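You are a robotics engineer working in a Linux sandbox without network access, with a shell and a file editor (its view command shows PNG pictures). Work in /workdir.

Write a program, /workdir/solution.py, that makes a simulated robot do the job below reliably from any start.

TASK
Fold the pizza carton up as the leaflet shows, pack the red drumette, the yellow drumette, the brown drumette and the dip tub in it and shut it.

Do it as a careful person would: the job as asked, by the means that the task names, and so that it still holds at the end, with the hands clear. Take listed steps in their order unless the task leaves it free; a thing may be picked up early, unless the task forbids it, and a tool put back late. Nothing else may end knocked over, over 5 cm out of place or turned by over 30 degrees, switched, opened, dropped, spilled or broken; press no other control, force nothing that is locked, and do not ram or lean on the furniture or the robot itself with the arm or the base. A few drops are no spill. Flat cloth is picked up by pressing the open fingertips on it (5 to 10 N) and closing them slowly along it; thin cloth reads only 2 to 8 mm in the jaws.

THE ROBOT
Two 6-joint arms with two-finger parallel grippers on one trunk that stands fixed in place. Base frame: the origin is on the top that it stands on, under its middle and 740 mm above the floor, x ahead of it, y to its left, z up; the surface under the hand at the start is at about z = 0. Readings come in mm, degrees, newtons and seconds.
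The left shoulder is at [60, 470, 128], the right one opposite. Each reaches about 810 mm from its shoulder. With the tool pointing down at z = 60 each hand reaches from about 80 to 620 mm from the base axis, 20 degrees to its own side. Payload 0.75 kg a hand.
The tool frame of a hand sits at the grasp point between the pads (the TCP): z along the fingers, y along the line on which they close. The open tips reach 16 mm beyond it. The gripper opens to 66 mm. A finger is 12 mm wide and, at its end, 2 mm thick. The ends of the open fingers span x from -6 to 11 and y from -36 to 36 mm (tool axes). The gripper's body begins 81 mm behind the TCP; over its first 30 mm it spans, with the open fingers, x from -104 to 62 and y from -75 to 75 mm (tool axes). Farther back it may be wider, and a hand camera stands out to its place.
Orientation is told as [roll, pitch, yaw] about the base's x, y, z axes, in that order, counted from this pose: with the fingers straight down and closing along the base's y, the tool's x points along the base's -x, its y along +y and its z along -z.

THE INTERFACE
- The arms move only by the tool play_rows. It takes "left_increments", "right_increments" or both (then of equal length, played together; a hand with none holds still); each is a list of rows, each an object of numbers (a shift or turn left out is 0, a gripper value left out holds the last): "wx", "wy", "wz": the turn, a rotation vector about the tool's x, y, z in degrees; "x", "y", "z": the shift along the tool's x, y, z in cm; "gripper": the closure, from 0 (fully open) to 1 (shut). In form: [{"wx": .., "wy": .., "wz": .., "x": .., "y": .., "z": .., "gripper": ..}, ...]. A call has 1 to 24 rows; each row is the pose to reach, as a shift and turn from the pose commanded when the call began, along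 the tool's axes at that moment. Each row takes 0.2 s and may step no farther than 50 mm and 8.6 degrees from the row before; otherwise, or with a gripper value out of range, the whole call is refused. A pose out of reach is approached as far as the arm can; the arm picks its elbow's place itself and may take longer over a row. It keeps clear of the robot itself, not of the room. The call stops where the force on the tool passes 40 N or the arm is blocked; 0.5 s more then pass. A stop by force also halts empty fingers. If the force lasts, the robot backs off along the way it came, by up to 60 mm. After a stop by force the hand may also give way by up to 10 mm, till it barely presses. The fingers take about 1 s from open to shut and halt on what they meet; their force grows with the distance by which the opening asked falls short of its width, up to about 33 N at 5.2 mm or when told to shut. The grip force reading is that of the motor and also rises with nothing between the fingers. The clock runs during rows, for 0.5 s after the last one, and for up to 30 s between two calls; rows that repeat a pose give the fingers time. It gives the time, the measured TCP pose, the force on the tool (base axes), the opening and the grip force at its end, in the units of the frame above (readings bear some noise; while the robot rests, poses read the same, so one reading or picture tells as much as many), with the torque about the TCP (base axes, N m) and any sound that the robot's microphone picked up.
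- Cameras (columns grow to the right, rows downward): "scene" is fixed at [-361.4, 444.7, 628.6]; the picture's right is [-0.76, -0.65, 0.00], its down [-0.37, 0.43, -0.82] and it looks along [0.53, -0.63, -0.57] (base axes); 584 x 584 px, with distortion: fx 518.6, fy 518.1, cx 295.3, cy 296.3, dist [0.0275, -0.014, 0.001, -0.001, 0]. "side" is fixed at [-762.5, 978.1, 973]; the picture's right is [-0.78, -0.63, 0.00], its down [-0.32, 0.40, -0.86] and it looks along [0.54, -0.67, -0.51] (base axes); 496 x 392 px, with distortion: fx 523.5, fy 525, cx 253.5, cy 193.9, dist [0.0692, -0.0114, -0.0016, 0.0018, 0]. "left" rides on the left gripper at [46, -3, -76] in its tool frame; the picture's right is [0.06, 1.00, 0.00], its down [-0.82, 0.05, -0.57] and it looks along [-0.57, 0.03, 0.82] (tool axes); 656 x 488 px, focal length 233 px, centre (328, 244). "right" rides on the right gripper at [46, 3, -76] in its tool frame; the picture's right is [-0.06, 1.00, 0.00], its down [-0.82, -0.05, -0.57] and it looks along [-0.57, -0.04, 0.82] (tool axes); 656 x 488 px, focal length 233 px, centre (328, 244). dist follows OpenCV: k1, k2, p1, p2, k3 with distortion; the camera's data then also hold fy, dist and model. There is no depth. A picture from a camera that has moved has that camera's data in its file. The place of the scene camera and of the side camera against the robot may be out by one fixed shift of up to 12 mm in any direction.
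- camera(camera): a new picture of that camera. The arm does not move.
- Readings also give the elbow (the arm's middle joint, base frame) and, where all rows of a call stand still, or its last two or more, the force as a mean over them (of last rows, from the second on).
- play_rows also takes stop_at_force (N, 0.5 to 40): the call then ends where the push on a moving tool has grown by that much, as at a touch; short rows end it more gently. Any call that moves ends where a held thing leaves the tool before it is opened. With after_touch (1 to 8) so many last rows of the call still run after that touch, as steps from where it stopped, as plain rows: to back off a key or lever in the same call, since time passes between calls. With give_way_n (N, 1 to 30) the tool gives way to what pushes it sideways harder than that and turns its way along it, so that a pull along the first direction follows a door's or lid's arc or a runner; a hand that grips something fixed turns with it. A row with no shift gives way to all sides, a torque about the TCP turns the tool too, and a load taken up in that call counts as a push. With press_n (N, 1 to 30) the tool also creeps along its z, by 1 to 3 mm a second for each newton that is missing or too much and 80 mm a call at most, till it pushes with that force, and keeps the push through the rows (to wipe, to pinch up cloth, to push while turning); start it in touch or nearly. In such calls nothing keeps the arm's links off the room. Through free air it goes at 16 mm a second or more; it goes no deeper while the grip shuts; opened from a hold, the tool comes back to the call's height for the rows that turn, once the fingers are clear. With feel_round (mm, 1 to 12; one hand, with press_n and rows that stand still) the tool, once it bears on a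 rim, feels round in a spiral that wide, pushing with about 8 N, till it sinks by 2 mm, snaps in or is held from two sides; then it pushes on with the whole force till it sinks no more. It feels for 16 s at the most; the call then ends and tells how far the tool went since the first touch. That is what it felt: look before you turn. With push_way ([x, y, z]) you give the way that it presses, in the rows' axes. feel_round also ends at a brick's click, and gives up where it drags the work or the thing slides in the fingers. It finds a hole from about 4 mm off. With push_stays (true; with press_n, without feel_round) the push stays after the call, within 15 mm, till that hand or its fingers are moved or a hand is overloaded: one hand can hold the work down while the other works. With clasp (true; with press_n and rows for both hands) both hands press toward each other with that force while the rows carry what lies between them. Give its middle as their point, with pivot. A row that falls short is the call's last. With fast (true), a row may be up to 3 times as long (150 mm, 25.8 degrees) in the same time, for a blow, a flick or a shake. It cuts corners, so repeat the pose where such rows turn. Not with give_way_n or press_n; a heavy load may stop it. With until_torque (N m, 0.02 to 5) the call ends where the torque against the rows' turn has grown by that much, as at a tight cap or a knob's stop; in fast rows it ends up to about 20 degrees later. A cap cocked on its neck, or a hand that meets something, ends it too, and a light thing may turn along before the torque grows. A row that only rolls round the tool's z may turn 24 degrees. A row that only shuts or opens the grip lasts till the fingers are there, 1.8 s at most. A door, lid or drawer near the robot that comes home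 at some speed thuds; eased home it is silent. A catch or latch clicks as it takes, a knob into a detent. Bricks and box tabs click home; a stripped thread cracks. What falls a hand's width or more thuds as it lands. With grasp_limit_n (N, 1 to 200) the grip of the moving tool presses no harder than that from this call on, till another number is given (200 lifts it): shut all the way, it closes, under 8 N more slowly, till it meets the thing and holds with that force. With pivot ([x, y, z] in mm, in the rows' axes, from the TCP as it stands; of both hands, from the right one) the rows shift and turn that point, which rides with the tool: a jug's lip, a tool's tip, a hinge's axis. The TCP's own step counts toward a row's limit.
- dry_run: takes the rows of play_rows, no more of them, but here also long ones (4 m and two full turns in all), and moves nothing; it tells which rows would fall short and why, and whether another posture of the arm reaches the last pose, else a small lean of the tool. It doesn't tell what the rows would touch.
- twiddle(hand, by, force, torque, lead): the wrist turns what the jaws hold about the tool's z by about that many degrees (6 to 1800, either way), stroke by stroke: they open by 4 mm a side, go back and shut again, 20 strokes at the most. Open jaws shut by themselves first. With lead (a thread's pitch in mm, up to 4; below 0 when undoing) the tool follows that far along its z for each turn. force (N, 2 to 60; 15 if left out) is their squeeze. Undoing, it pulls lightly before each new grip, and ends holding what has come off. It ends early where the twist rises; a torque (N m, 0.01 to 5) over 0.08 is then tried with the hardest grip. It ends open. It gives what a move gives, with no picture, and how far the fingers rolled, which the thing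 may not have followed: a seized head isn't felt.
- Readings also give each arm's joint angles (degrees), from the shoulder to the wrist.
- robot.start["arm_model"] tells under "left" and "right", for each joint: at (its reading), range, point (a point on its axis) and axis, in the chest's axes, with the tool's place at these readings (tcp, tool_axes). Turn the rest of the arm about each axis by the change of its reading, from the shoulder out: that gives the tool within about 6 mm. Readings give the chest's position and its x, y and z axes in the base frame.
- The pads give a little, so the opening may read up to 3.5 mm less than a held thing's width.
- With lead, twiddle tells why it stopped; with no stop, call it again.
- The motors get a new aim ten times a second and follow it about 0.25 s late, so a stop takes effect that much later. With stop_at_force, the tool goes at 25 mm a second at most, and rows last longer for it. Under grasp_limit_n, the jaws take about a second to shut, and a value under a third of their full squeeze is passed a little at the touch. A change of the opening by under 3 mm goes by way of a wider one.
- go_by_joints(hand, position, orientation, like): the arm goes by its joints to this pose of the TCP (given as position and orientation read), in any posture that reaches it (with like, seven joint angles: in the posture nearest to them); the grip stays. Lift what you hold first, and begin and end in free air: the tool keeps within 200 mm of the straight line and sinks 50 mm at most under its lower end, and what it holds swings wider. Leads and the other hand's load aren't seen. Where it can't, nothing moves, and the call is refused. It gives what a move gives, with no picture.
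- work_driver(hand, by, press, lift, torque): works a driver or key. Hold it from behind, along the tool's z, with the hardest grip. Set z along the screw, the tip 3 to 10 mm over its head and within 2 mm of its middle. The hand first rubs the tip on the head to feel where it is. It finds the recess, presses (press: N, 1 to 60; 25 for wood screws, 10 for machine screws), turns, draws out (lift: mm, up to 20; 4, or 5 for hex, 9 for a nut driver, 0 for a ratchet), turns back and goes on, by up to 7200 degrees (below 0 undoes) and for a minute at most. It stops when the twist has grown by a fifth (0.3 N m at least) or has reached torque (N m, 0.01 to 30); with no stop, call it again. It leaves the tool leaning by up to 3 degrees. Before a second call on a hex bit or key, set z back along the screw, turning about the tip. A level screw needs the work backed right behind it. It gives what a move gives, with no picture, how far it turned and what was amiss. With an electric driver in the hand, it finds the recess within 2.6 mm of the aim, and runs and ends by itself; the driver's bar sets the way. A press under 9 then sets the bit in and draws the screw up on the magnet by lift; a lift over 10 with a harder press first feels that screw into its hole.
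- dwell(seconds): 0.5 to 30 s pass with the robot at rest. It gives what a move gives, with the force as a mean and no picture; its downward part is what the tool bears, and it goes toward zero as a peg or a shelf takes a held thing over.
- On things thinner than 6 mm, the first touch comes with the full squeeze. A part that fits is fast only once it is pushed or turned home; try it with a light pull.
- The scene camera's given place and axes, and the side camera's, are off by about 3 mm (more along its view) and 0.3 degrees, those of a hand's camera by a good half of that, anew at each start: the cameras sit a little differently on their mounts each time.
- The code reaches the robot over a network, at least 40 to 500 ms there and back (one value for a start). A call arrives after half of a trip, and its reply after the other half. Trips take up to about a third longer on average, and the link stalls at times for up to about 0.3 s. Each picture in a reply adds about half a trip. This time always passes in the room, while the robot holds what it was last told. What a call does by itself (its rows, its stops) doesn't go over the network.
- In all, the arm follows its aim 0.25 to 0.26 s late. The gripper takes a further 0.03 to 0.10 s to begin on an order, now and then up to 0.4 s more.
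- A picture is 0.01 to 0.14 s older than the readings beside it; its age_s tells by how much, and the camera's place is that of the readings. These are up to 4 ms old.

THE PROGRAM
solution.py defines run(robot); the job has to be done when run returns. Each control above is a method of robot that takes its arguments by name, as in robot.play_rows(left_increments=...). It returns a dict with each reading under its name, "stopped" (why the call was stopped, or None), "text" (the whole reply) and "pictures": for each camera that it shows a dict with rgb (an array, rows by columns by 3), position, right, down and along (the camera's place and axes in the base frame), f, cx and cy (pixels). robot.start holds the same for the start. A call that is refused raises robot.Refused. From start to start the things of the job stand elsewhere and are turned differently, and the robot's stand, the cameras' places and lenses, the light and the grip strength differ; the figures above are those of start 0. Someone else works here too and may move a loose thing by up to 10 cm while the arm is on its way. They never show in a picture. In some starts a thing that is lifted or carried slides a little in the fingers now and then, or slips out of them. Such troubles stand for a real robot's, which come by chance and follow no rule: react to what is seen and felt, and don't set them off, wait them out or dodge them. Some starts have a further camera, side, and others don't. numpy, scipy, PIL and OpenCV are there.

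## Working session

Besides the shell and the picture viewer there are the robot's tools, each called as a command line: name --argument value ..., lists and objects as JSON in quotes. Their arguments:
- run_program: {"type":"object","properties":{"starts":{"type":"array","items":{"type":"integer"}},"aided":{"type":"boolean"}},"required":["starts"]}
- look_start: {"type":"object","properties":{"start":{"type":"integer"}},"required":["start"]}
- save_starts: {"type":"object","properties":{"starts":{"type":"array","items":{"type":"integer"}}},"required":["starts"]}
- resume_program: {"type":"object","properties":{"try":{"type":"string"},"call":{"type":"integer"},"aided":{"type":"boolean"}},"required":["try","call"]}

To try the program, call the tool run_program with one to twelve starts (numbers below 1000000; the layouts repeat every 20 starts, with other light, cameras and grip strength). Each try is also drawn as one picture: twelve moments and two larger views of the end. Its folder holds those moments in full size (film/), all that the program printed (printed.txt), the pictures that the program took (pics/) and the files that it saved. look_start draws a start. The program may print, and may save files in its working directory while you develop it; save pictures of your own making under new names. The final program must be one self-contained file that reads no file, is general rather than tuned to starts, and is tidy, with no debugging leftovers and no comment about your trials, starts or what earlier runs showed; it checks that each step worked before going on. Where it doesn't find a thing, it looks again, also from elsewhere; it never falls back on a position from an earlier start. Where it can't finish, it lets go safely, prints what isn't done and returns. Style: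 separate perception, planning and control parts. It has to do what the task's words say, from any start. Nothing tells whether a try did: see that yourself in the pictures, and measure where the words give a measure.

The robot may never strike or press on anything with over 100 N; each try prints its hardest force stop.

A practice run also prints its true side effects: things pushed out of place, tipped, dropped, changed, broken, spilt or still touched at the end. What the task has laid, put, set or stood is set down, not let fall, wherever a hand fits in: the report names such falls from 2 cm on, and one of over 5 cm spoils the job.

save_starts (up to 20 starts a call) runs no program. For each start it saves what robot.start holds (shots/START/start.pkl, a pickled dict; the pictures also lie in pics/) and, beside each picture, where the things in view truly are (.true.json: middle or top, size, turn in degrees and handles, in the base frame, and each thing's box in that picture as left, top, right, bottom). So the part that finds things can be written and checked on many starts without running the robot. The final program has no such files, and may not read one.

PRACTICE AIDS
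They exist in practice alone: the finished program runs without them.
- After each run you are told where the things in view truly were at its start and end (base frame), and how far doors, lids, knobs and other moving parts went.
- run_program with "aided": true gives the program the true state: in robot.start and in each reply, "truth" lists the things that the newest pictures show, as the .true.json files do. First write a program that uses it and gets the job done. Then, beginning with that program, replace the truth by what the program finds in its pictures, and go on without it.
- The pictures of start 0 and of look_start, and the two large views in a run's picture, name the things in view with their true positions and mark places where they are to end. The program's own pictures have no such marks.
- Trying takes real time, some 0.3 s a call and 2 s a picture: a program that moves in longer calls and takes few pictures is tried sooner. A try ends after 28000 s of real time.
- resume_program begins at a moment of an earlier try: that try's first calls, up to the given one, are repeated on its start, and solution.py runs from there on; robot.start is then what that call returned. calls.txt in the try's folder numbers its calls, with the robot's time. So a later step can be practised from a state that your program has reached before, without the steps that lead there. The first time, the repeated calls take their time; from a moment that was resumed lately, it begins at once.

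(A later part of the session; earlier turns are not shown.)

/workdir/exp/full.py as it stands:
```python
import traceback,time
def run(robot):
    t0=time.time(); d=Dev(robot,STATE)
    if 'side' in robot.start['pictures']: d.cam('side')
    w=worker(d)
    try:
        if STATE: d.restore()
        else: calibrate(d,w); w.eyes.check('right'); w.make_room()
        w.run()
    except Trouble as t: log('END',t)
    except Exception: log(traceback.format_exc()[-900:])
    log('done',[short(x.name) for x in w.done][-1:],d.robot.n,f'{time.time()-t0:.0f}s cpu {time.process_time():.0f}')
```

```bash
cd /workdir; for r in $(ls -d runs/084*); do echo $r; sed 's/look[lr] q[0-9.]* n[0-9]*; //g; s/  */ /g' $r/log.txt; echo; done
```

```text
runs/084_start13
23 dip [142 21 17] -104.0 ; 26 dip [142 21 17] -104.0 ; 34 dip [480 95 17] 17.0 ; plan >[90 -190 180] ; PRINT left side: stopped in row 3 (right hand): force 40 N ; plan r[1,20] 0.38; 67 LS9; plan >[60 155 180] ; PRINT left side: stopped in row 3 (right hand): force 40 N ; plan >[90 -115 175] ; plan r[1,-20] ; 108 LS26; plan r[1,-50] ; 121 LS36; 131 LS68; plan >[90 155 140] ; 140 152; plan l[1,-20] ; 165 141 RS12; 178 RS28; 192 129 RS40; 203 RS69; plan l[-45,0] LS ; 218 RFE69; plan >[120 200 140] ; 228 198; plan l[90,0] LS ; 243 LFE73; plan l[-1,0,58] LS ; 252 LS90; 261 LS68 FW46 WT30; plan >[120 155 65] ; 271 217; plan >[105 155 65] ; 280 158; plan r[1,-1] RS ; 289 RS90 RFE87; 298 LS83 RS83 LFE85 FW68 WT47 IW59; 303 LS71 RS73 RFE76 FW50; 309 RS90 LFE77 RFE88; PRINT inner wall: stopped in row 2 (right hand): force 40 N ; 318 173 RS73 RFE76; 330 RS90 RFE87; PRINT inner wall: stopped in row 9 (right hand): force 40 N ; 341 184 RS72 RFE76; plan >[120 155 60] ; 352 158; plan r[1,-1] RS ; 361 RS90 RFE88; PRINT inner wall: stopped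 in row 4 (right hand): force 41 N ; 370 170 RS72 RFE75; END inner wall: no success in 4 tries; done ['FW'] 370 1465s cpu 167; 
runs/084_start15
23 dip [334 -21 17] 69.0 ; 26 dip [334 -21 17] 69.0 ; 34 dip [554 149 17] 70.0 ; 37 dis [301 210 6] -117.0 ; 45 dis [376 380 6] -129.0 ; 48 dis [376 380 6] -129.0 ; 54 dis [399 406 6] -129.0 ; plan >[105 215 225] ; PRINT right side: stopped in row 4 (right hand): force 40 N ; 80 197; plan >[120 215 205] ; 92 206; plan >[150 215 230] ; plan l[1,20] 0.56; 138 RS4; plan >[180 215 230] ; plan >[165 230 205] ; 241 220; plan l[1,20] ; PRINT right side: stopped in row 2 (left hand): force 45 N ; 277 RS22; plan >[180 230 225] ; plan l[1,20] ; 302 RS34; 312 RS69; plan l[-1,20] 0.56; 327 LS9; 343 LS21; 370 LS35; PRINT left side: stopped in row 8 (left hand): force 40 N ; 384 216 LS54; 395 LS67; 398 dip [606 155 17] 71.0 ; PRINT putting the tub aside: the dip tub is elsewhere now; plan >[225 110 275] ; 408 232; plan l[-90,20] RS ; 418 RS76; 423 RS69 RFE68; plan l[0,0] RS ; 432 RS76; 437 RS69 LFE6; 451 LFE28; 460 RS76; 465 RS69 LFE74; 470 dip [619 157 17] 71.0 ; 473 dip [619 157 17] 71.0 ; 481 dip [555 547 17] 101.0 ; plan >[195 155 265] ; 489 157; plan l[-1,-42,58] RS ; 500 RS90; 509 RS69 FW44 WT29; plan >[210 110 265] ; 520 112; plan l[-1,-1] RS ; 530 RS90 RFE86; 539 LS89 LFE90 FW90 WT78 IW101; plan lNone ; ! 545 click, click; 549 WT90 IW89; plan r[90,20] LS ; 564 RBE87; plan l[-45,0] RS ; 578 LBE86; plan l[1,25] 0.50; 593 102 LW9; plan >[180 95 285] ; 602 94; plan l[1,0] ; 630 LW25; plan l[1,25] ; 644 80 LW37; 654 LW68; 670 LW96; plan l[-1,45] ; 686 FL10; plan l[-1,0] ; 700 FL25; 714 FL37; 724 FL45; plan >[150 80 290] ; 732 80; plan l[1,0] ; 749 92 RW10; 763 104 RW27; 776 113 RW39; 786 RW70; 802 RW97; plan >[180 80 290] 0.49; 810 80; plan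 l[-1,50] rest 0.49; 827 BW29; plan >[180 5 385] ; 838 17; plan lrightside ; 841 dis [399 406 6] -129.0 ; 847 dis [303 228 6] -111.0 ; plan l[0] 0.50; 850 red [360 206 18] -115.0 ; 853 red [360 206 18] -115.0 ; 863 red [154 -19 17] 108.0 ; 866 yel [309 228 19] 77.0 ; 869 yel [309 228 19] 77.0 ; 879 yel [198 -4 18] -62.0 ; 882 bro [244 249 18] -106.0 ; 885 bro [244 249 18] -106.0 ; 895 bro [238 11 17] -73.0 ; plan l[30] 0.50; 898 dip [555 547 17] 101.0 ; 901 dip [555 547 17] 101.0 ; 911 dip [192 63 20] -174.0 ; plan >[180 5 25] ; 919 7; plan l[-40,0,18,90] ; 933 LID58 FL58; 944 BW87 LID92 FL87; done ['lid'] 944 2483s cpu 215; 
runs/084_start19
23 dip [372 60 17] 156.0 ; 26 dip [372 60 17] 156.0 ; 34 dip [540 505 17] 102.0 ; plan >[75 -190 100] ; plan >[60 -235 130] ; PRINT right side: the carton doesn't come to where it is needed; PRINT right side: the carton doesn't come to where it is needed; PRINT right side: the carton doesn't come to where it is needed; PRINT right side: the carton doesn't come to where it is needed; plan r[-1,-50] 0.56; 507 RS10; 522 RS26; 535 RS37; 546 RS70; plan >[75 -190 110] ; plan r[1,20] ; PRINT left side: stopped in row 4 (right hand): force 41 N ; 584 LS10; 599 LS26; 612 LS38; 622 LS71; plan l[45,0] LS ; 635 RFE74; plan >[75 -175 100] ; plan r[-90,0] RS ; 653 RS73; 658 LFE69; plan >[60 -175 120] ; plan l[-1,42,58] LS ; 676 LS90; 685 LS71 FW3 WT24; 694 LS90; 703 LS71; 712 LS90; 721 LS71; plan >[90 -175 125] ; plan l[-1,42,58] LS ; 740 LS90; 749 LS71; END front wall: no success in 4 tries; done ['LFE'] 749 1967s cpu 179; 
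runs/084_start6
23 dip [350 126 17] 42.0 ; PRINT putting the tub aside: the dip tub is elsewhere now; 28 dip [350 126 17] 42.0 ; 31 dip [350 126 17] 42.0 ; 39 dip [274 426 17] 42.0 ; 42 dis [163 180 6] 99.0 ; PRINT moving the dish: stopped in row 18 (left hand): force 46 N ; plan >[45 -190 165] ; plan r[1,-20] ; PRINT left side: stopped in row 4 (right hand): force 47 N ; 88 LS10; 102 LS27; 115 LS39; 126 LS67; plan >[180 80 115] ; 135 82; plan l[1,20] ; 149 65 RS9; plan >[180 80 115] ; 159 82; plan l[1,20] ; 175 RS26; 189 69 RS39; 199 RS69; plan l[-90,0] LS ; 214 RFE72; plan l[90,0] LS ; 228 LFE71; plan l[1,42,58] LS ; 238 LS90; 247 LS67 FW45 WT27; plan l[-1,1] LS 0.37; 257 LS89 LFE86; 266 RS89 RFE90 FW90 WT78 IW101; plan lNone ; ! 272 click, click; 278 WT86 IW93; plan l[-45,20] LS ; 293 92 RBE89; plan r[-90,20] RS ; 309 LBE88; plan >[210 80 70] ; 319 84; plan l[1,0] ; PRINT right wing: stopped in row 5 (left hand): force 44 N ; PRINT right wing: stopped in row 4 (left hand): force 43 N ; 348 73 RW11; plan l[1,25] ; 363 RW28; 377 RW40; 387 RW68; 402 RW96; 406 dip [274 426 17] 42.0 ; 409 dip [274 426 17] 42.0 ; 417 dip [300 551 17] 42.0 ; plan >[240 65 10] ; plan l[1,0] ; PRINT left wing: stopped in row 2 (left hand): force 44 N ; 459 LW11; 476 LW27; 489 LW40; 502 LW67; 518 LW96; 532 55 FL10; 546 FL28; 562 42 FL42; plan >[270 80 5] ; 571 79; plan l[-1,-50] rest ; 589 BW30; plan >[420 80 -50] ; plan lleftside ; PRINT moving the dish: stopped in row 3 (left hand): force 40 N ; PRINT moving the dish: stopped in row 3 (left hand): force 40 N ; 611 dis [550 443 6] 99.0 ; 618 dis [171 183 6] 100.0 ; plan >[420 95 285] ; 626 96 BW36; plan l[0] ; 629 red [110 174 18] 96.0 ; 632 red [110 174 18] 96.0 ; 642 red [389 137 17] 15.0 ; 645 yel [168 182 19] -78.0 ; 648 yel [168 182 19] -78.0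 ; 658 yel [401 92 18] -163.0 ; 661 bro [232 194 18] 104.0 ; 664 bro [232 194 18] 104.0 ; 674 bro [413 47 17] 15.0 ; 677 dip [300 551 17] 42.0 ; 680 dip [300 551 17] 42.0 ; 690 dip [471 86 20] 57.0 ; plan >[180 -10 290] ; 699 36; plan l[40,90,25,130] ; 721 LID62; 732 BW84 FL35; plan >[195 -10 290] ; PRINT lid: no hand can move the carton; PRINT lid: no hand can move the carton; PRINT lid: no hand can move the carton; END lid: no success in 4 tries; done ['DT'] 738 2240s cpu 209; 
runs/084_start8
Traceback (most recent call last):
 File "solution.py", line 2047, in run
 else: calibrate(d,w); w.eyes.check('right'); w.make_room()
 ~~~~~~~~~^^^^^
 File "solution.py", line 2017, in calibrate
 if best: w.reach(h,best[1]); d.look(h)
 ~~~~~~~^^^^^^^^^^^
 File "solution.py", line 1287, in reach
 route = self.room.route(hand, joints_for(hand, self.arms.goal(hand)), goal, balls)
 File "solution.py", line 494, in route
 found.append(gap(route))
 ~~~^^^^^^^
 File "solution.py", line 473, in gap
 return least_gap(np.vstack([np.linspace(a, b, int(np.abs(b - a)[:3].max() / 2 + np.abs(b - a)[3:].max() / 6) + 2)
 ~~~^^^^^^^^^^^^^^^^^^^^^^^^^^^^^^^^^^^^^^^^^^^^^^^^^^^^^^^^^^^
ValueError: cannot convert float NaN to integer
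; done [] 10 44s cpu 7; 
runs/084_start9
23 dip [224 33 17] -101.0 ; 26 dip [224 33 17] -101.0 ; 34 dip [530 244 17] -102.0 ; plan r[1,20] ; 65 LS10; plan >[105 -85 165] ; plan r[1,-20] ; 91 LS27; plan r[1,-50] ; 104 LS39; 115 LS70; plan >[150 95 115] ; 123 96; plan l[1,-20] ; 140 80 RS11; 153 72 RS28; 164 60 RS52; 174 RS69; plan l[-90,0] LS ; 188 RFE71; plan >[195 125 110] ; 197 117; PRINT left front ear: the carton doesn't come to where it is needed; plan >[195 110 115] ; 335 105; PRINT left front ear: the carton doesn't come to where it is needed; plan >[195 125 110] ; 361 118; plan >[195 110 115] ; 401 105; plan >[195 95 120] ; 425 90; PRINT left front ear: the carton doesn't come to where it is needed; plan l[0,20] LS 0.59; 450 LFE73; plan l[1,42,58] LS ; 460 LS90; 469 LS70 FW46 WT25; plan >[240 125 35] ; 479 122; plan r[-1,-1] RS 0.44; 488 RS89 RFE86; 497 LS88 LFE90 FW90 WT77 IW102; plan lNone ; ! 505 click, click; 510 WT85 IW94; plan l[-90,0] LS ; 526 RBE86; plan l[-90,20] FW ; 540 LBE84; plan >[285 125 15] ; 550 130; plan l[-1,0] ; 569 RW4; 582 RW24; 597 RW13; 623 RW28; 649 RW45; 659 RW68; 675 RW85; plan l[-1,-25] ; plan >[270 140 10] ; 717 143; plan l[-1,0] ; 734 RW96; plan >[285 125 0] ; 743 129; plan l[-1,0] ; 797 112 FL10; 814 103 FL19; 830 94 FL32; 842 87 FL48; plan l[1,0] 0.69; plan l[1,25] ; 996 118; plan >[285 110 355] ; 1005 109; plan l[1,0] ; plan l[1,25] ; END left wing: no success in 14 tries; done ['flap'] 1169 2959s cpu 160; 
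```

```bash
cd /workdir && wc -l p/*.py src/vis*.py exp/h.py exp/full.py && cat mk2.sh
```

```text
    94 p/a_geo.py
   180 p/b_model.py
    75 p/c_state.py
   150 p/d_room.py
    67 p/dev.py
   228 p/e_plan.py
   354 p/f_moves.py
   170 p/m_arms.py
   381 p/n_skills.py
   115 p/o_job.py
    25 src/vis0.py
   124 src/vis1.py
    72 exp/h.py
    12 exp/full.py
  2047 total
#!/bin/bash
# mk2.sh exp.py [statefile]
cd /workdir
{ cat p/[a-z]_*.py p/dev.py; echo "def _old():"; cat src/vis0.py src/vis1.py | sed 's/^/    /'; echo "    return locals()"; echo "OLD=_old()"; cat exp/h.py
if [ -n "$2" ]; then echo "STATE='$(cat $2)'"; else echo "STATE=None"; fi; cat $1; } > solution.py; python3 -m py_compile solution.py
```

```bash
cd /workdir && cat p/a_geo.py p/b_model.py p/c_state.py
```

```text
"""Folds the pizza carton, packs the three drumettes and the dip tub in it and shuts it.

Parts: geometry, models (arm and carton), perception, planning, control, skills, the job.
Lengths are in mm, angles in degrees, forces in N; poses are 4x4 matrices.
"""
import functools
import itertools
import math
import re
from typing import Callable, NamedTuple

import cv2
import numpy as np
from numpy.lib.stride_tricks import sliding_window_view
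from scipy import ndimage, sparse
from scipy.sparse import csgraph
from scipy.spatial import cKDTree
from scipy.spatial.distance import cdist
from scipy.spatial.transform import Rotation

# ======================================================================================
# Geometry
# ======================================================================================

inv = np.linalg.inv
norm = np.linalg.norm
X, Y, Z = np.eye(3)


def sin(deg):
    return np.sin(np.radians(deg))


def cos(deg):
    return np.cos(np.radians(deg))


def atan2(y, x):
    return np.degrees(np.arctan2(y, x))


def wrap(deg):
    return (deg + 180.0) % 360.0 - 180.0


def turn(axis, deg):
    """Rotation matrix about an axis; an array of angles gives an array of matrices."""
    k = np.asarray(axis, float) / norm(axis)
    cross = np.array([[0, -k[2], k[1]], [k[2], 0, -k[0]], [-k[1], k[0], 0]])
    deg = np.asarray(deg, float)[..., None, None]
    return np.eye(3) + sin(deg) * cross + (1 - cos(deg)) * cross @ cross


def rotvec(rot):
    return Rotation.from_matrix(rot).as_rotvec(degrees=True)


def from_rotvec(vec):
    return Rotation.from_rotvec(vec, degrees=True).as_matrix()


def pose(point=(0, 0, 0), rot=np.eye(3)):
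    point = np.asarray(point, float)
    out = np.zeros(np.broadcast_shapes(point.shape[:-1], rot.shape[:-2]) + (4, 4))
    out[..., :3, :3], out[..., :3, 3], out[..., 3, 3] = rot, point, 1
    return out


def flat_pose(place):
    """Pose of a thing on the table from its (x, y, yaw)."""
    place = np.asarray(place, float)
    return pose(place * [1, 1, 0], turn(Z, place[..., 2]))


def apply(frame, points):
    points = np.asarray(points, float)
    if points.ndim == 1:
        return frame[..., :3, :3] @ points + frame[..., :3, 3]
    return points @ np.swapaxes(frame[..., :3, :3], -1, -2) + frame[..., None, :3, 3]


def shifted(frame, shift):
    return pose(shift) @ frame


def blend(a, b, share):
    rot = a[:3, :3] @ from_rotvec(rotvec(a[:3, :3].T @ b[:3, :3]) * share)
    return pose(a[:3, 3] + (b[:3, 3] - a[:3, 3]) * share, rot)


class Trouble(Exception):
    """A step did not work out."""


# ======================================================================================
# Models: the arms
# ======================================================================================

HANDS = ("left", "right")
OTHER = {"left": "right", "right": "left"}
MIRROR = {"left": -1.0, "right": 1.0}
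SHOULDER = {"left": np.array([60, 470, 127.9]), "right": np.array([60, -470, 127.9])}
UPPER_ARM, FOREARM, HAND_LENGTH, ELBOW_KINK = 305.9, 300.0, 199.7, 11.31
JOINT_RANGE = np.array([[-175, 175], [-104, 70], [2, 178], [-175, 175], [8, 126], [-175, 175.0]])
WRIST_TO_TOOL = turn(Y, 90)
TOOL_DOWN = np.diag([-1.0, 1.0, -1.0])
FULL_OPENING = 66.0
FINGERTIP = np.array([3.0, 0.0, 15.5])

# Balls (x, y, z, radius in the tool frame) that cover the gripper, the open fingers first.
FINGER_BALLS = 4
GRIPPER_BALLS = np.array([
    [3, -34, 8, 8], [3, 34, 8, 8], [0, -40, -32, 22], [0, 40, -32, 22],
    [-20, -64, -86, 14], [-20, 64, -86, 14], [16, -64, -86, 14], [16, 64, -86, 14],
    [0, -36, -75, 28], [0, 36, -75, 28], [52, 0, -82, 14], [-82, 0, -120, 34], [-8, 0, -120, 40],
    [0, 0, -160, 38], [0, 0, -200, 38]], float)


def arm_chain(hand, q):
    """Tool pose, and a point on and the direction of each joint's axis."""
    side, shoulder = MIRROR[hand], SHOULDER[hand]
    waist = turn(Z, side * q[0])
    elbow = shoulder + waist @ turn(Y, q[1] + ELBOW_KINK) @ (UPPER_ARM * Z)
    fore = waist @ turn(Y, q[1] + q[2] - 90)
    wrist = elbow + fore @ (FOREARM * X)
    rolled = fore @ turn(X, side * q[3])
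    pitched = rolled @ turn(Y, q[4])
    end = pitched @ turn(X, side * q[5])
    tool = pose(wrist + end @ (HAND_LENGTH * X), end @ WRIST_TO_TOOL)
    points = np.array([shoulder, shoulder, elbow, wrist, wrist, wrist])
    axes = np.array([side * Z, waist[:, 1], waist[:, 1], side * fore[:, 0], rolled[:, 1], side * pitched[:, 0]])
    return tool, points, axes


def tool_pose(hand, q):
    return arm_chain(hand, q)[0]


def joints_for(hand, tool):
    """Joint angles (elbow up) for any array of tool poses; NaN where out of reach."""
    side = MIRROR[hand]
    end = tool[..., :3, :3] @ WRIST_TO_TOOL.T
    wrist = tool[..., :3, 3] - end[..., 0] * HAND_LENGTH - SHOULDER[hand]
    waist = atan2(wrist[..., 1], wrist[..., 0])
    out, height, span = np.hypot(wrist[..., 0], wrist[..., 1]), wrist[..., 2], norm(wrist, axis=-1)
    bend = (UPPER_ARM ** 2 + span ** 2 - FOREARM ** 2) / (2 * UPPER_ARM * span)
    upper = atan2(out, height) - np.degrees(np.arccos(np.where(np.abs(bend) < 0.995, bend, np.nan)))
    slope = atan2(UPPER_ARM * cos(upper) - height, out - UPPER_ARM * sin(upper))
    m = np.swapaxes(turn(Z, waist) @ turn(Y, slope), -1, -2) @ end
    return np.stack([side * waist, upper - ELBOW_KINK, slope + 90 - upper + ELBOW_KINK,
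                     side * atan2(m[..., 1, 0], -m[..., 2, 0]), np.degrees(np.arccos(np.clip(m[..., 0, 0], -1, 1))),
                     side * atan2(m[..., 0, 1], m[..., 0, 2])], -1)


def joint_margin(q):
    """Degrees left to the nearest joint limit."""
    return np.nan_to_num(np.minimum(q - JOINT_RANGE[:, 0], JOINT_RANGE[:, 1] - q).min(-1), nan=-99.0)


def arm_balls(hand, tool, q):
    """Middles and radii of balls that cover the gripper, the forearm and the elbow."""
    heading, upper = MIRROR[hand] * q[..., 0], q[..., 1] + ELBOW_KINK
    elbow = SHOULDER[hand] + UPPER_ARM * np.stack([cos(heading) * sin(upper), sin(heading) * sin(upper), cos(upper)], -1)
    gripper = apply(tool, GRIPPER_BALLS[:, :3])
    wrist = gripper[..., -1:, :]
    forearm = wrist + (elbow[..., None, :] - wrist) * np.array([0.2, 0.4, 0.6, 0.8, 1.0])[:, None]
    return np.concatenate([gripper, forearm], -2), np.r_[GRIPPER_BALLS[:, 3], np.full(5, 36.0)]


def joint_lag(hand, q, way):
    """How far the soft joints rest behind their aim: sag, and friction against their last way."""
    tool, points, axes = arm_chain(hand, q)
    masses = ((points[2], 0.5, 2), (points[3], 0.5, 3), ((points[3] + tool[:3, 3]) / 2, 1.0, 6))
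    load = np.array([sum(mass * np.cross(at - points[j], -Z) @ axes[j] for at, mass, joints in masses if j < joints)
                     for j in range(6)]) / 600
    friction = np.array([0.17, 0.37, 0.18, 0.13, 0.24, 0.23]) + np.array([0, 0.54, 0.34, 0, 0, 0]) * np.abs(load)
    return np.array([0, -1, -0.5, -2.5, -0.7, 0]) * load + way * friction


def joint_spring(hand, q, force, at):
    """How far the joints' aim has to lead for the tool's point `at` to exert a force."""
    tool, points, axes = arm_chain(hand, q)
    torque = (np.cross((apply(tool, at) - points) / 1000, force) * axes).sum(1)
    return np.array([0.44, 0.21, 0.22, 0.55, 0.25, 2.2]) * torque


def pointing(yaw, lean=0.0, towards=0.0):
    """Tool pointing down and turned by yaw, with its body leaning to the heading `towards`."""
    return turn(Z, towards) @ turn(Y, lean) @ turn(Z, yaw - towards) @ TOOL_DOWN


def with_tip_at(point, rot, sideways=0.0):
    """Tool pose that puts the fingertips' middle (or a point beside it, along y) at a point."""
    return pose(np.asarray(point, float) - rot @ (FINGERTIP + sideways * Y), rot)


# ======================================================================================
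# Models: the carton
# ======================================================================================
# Its frame lies on the table under the middle of the bottom, y towards the lid. A panel is
# given by its parent, a point on its crease, the way it points when flat, and its outline.

CARD = 3.0


def _band(half_width, y0, y1):
    return [(-half_width, y0), (half_width, y0), (half_width, y1), (-half_width, y1)]


def _twist(crease):
    """Generator of the turn about a crease."""
    hinge = shifted(flat_pose(crease), CARD / 2 * Z)
    return hinge @ np.array([[0, 0, -1, 0], [0, 0, 0, 0], [1, 0, 0, 0], [0, 0, 0, 0]]) @ inv(hinge)


def _panels():
    panels = {
        "bottom": (None, (0, 0), 0, _band(91.5, -86.5, 86.5)),
        "front wall": ("bottom", (0, -86.5), -90, _band(91.5, -134.5, -86.5)),
        "wall top": ("front wall", (0, -134.5), -90, _band(88, -141.2, -134.5)),
        "inner wall": ("wall top", (0, -141.2), -90, _band(88, -186.5, -141.2)),
        "back wall": ("bottom", (0, 86.5), 90, _band(91.5, 86.5, 134.5)),
        "lid": ("back wall", (0, 134.5), 90, _band(86.5, 134.5, 298.3)),
        "flap": ("lid", (0, 298.3), 90, [(-82, 298.3), (82, 298.3), (71, 336), (-71, 336)]),
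    }
    for name, sign in (("right", 1), ("left", -1)):
        for part, parent, crease, heading, outline in (
                ("side", "bottom", (91.5, 0), 0, [(91.5, -83.2), (139.5, -83.2), (139.5, 83.2), (91.5, 83.2)]),
                ("front ear", f"{name} side", (116, -83.2), -90,
                 [(94.5, -83.2), (138.5, -83.2), (138.5, -121), (129, -142), (94.5, -142)]),
                ("back ear", f"{name} side", (116, 83.2), 90,
                 [(94.5, 83.2), (138.5, 83.2), (138.5, 119), (129, 138.5), (94.5, 138.5)]),
                ("wing", "lid", (86.5, 232), 0, [(86.5, 141), (98, 146), (112, 162), (124, 186), (124, 278), (86.5, 294)])):
            panels[f"{name} {part}"] = (parent, (sign * crease[0], crease[1]), heading if heading or sign > 0 else 180,
                                        [(sign * x, y) for x, y in outline])
    return {name: dict(parent=parent, crease=flat_pose([*crease, heading]), twist=_twist([*crease, heading]),
                       outline=np.array(outline, float)) for name, (parent, crease, heading, outline) in panels.items()}


PANELS = _panels()
PANEL_WIDTH = {"left side": 48.0, "right side": 48.0, "left wing": 37.5, "right wing": 37.5, "flap": 37.7,
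               "inner wall": 45.3}


def panel_frames(angles):
    """For each panel, the pose that takes its points from the flat blank to the folded one."""
    frames = {}
    for name, panel in PANELS.items():
        angle, twist = math.radians(angles.get(name, 0.0)), panel["twist"]
        frames[name] = frames.get(panel["parent"], np.eye(4))
        if angle:
            frames[name] = frames[name] + frames[name] @ (math.sin(angle) * twist + (1 - math.cos(angle)) * twist @ twist)
    return frames


def carton_points(*shapes):
    """Points spread over the carton, in its frame, as it is folded in any of these shapes."""
    points = []
    for frames in map(panel_frames, shapes):
        for name, panel in PANELS.items():
            corners = np.c_[panel["outline"], np.full(len(panel["outline"]), CARD / 2)]
            rim = np.vstack([np.linspace(a, b, int(np.ceil(norm(a - b) / 24)), endpoint=False)
                             for a, b in zip(corners, np.roll(corners, 1, 0))])
            shares = (1.0, 0.7, 0.35) if name == "lid" else (1.0,)
            points += [apply(frames[name], rim * share + corners.mean(0) * (1 - share)) for share in shares]
    points = np.vstack(points)
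    return points[np.unique(np.round(points / 9), axis=0, return_index=True)[1]]


def springs_back_to(folded):
    """The angle that a crease keeps after it was folded this far."""
    return max(0.0, 0.62 * (folded - 12.0))



# ======================================================================================
# Perception: what is known of the arms' errors and of the carton's place
# ======================================================================================


def read_tool(reply, hand):
    rot = Rotation.from_euler("xyz", reply[f"{hand}_orientation"], degrees=True).as_matrix()
    return pose(reply[f"{hand}_position"], rot @ TOOL_DOWN)


def read_camera(picture):
    axes = np.c_[picture["right"], picture["down"], picture["along"]]
    return pose(picture["position"], Rotation.from_matrix(axes).as_matrix())


class Estimate:
    """Kalman filter over each arm's errors (joint offsets, camera shift, base shift) and the carton's place."""

    ARM_SPREAD = [0.5, 0.4, 0.4, 2.5, 0.7, 3.0, 1.2, 1.2, 1.5, 2.0, 2.0, 1.0]
    PLACE = slice(24, 27)

    def __init__(self, start):
        self.mount = {hand: inv(read_tool(start, hand)) @ read_camera(start["pictures"][hand]) for hand in HANDS}
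        self.x = np.zeros(27)
        self.cov = np.diag(np.array(self.ARM_SPREAD * 2 + [30.0, 30.0, 10.0]) ** 2)
        self.angles = dict.fromkeys(PANELS, 0.0)

    @property
    def place(self):
        return self.x[self.PLACE].copy()

    @property
    def carton(self):
        return flat_pose(self.place)

    def errors(self, hand, x=None):
        first = 12 * HANDS.index(hand)
        return np.split((self.x if x is None else x)[first:first + 12], [6, 9])

    def tool(self, hand, q, x=None):
        """True pose of the tool at these joint readings."""
        offsets, _, base = self.errors(hand, x)
        return shifted(tool_pose(hand, q + offsets), base)

    def joints(self, hand, tool):
        """Joint readings at which the tool truly has this pose."""
        offsets, _, base = self.errors(hand)
        return joints_for(hand, shifted(tool, -base)) - offsets

    def camera(self, hand, q, x=None):
        return self.tool(hand, q, x) @ shifted(self.mount[hand], self.errors(hand, x)[1])

    def move_carton(self, place, mm, deg):
        """The carton is thought to have gone to this place, give or take so much."""
        self.x[self.PLACE] = place
        self.cov[self.PLACE, self.PLACE] += np.diag([mm, mm, deg]) ** 2

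    def update(self, slopes, miss, noise):
        spread = slopes @ self.cov @ slopes.T + noise
        gain = self.cov @ slopes.T @ inv(spread)
        self.x = self.x + gain @ miss
        self.cov = self.cov - gain @ spread @ gain.T

    def touch(self, hand, q, tip, level):
        """Takes in that a fingertip rests at this height. Tells by how much it was thought to be higher."""
        def height(x):
            return apply(self.tool(hand, q, x), tip)[2]
        slopes = np.array([[(height(self.x + 0.01 * way) - height(self.x)) / 0.01 for way in np.eye(len(self.x))]])
        miss = height(self.x) - level
        base_height = 12 * HANDS.index(hand) + 11
        self.cov[base_height, base_height] += 1.0
        self.update(slopes, np.array([-miss]), np.array([[0.04]]))
        return miss
```

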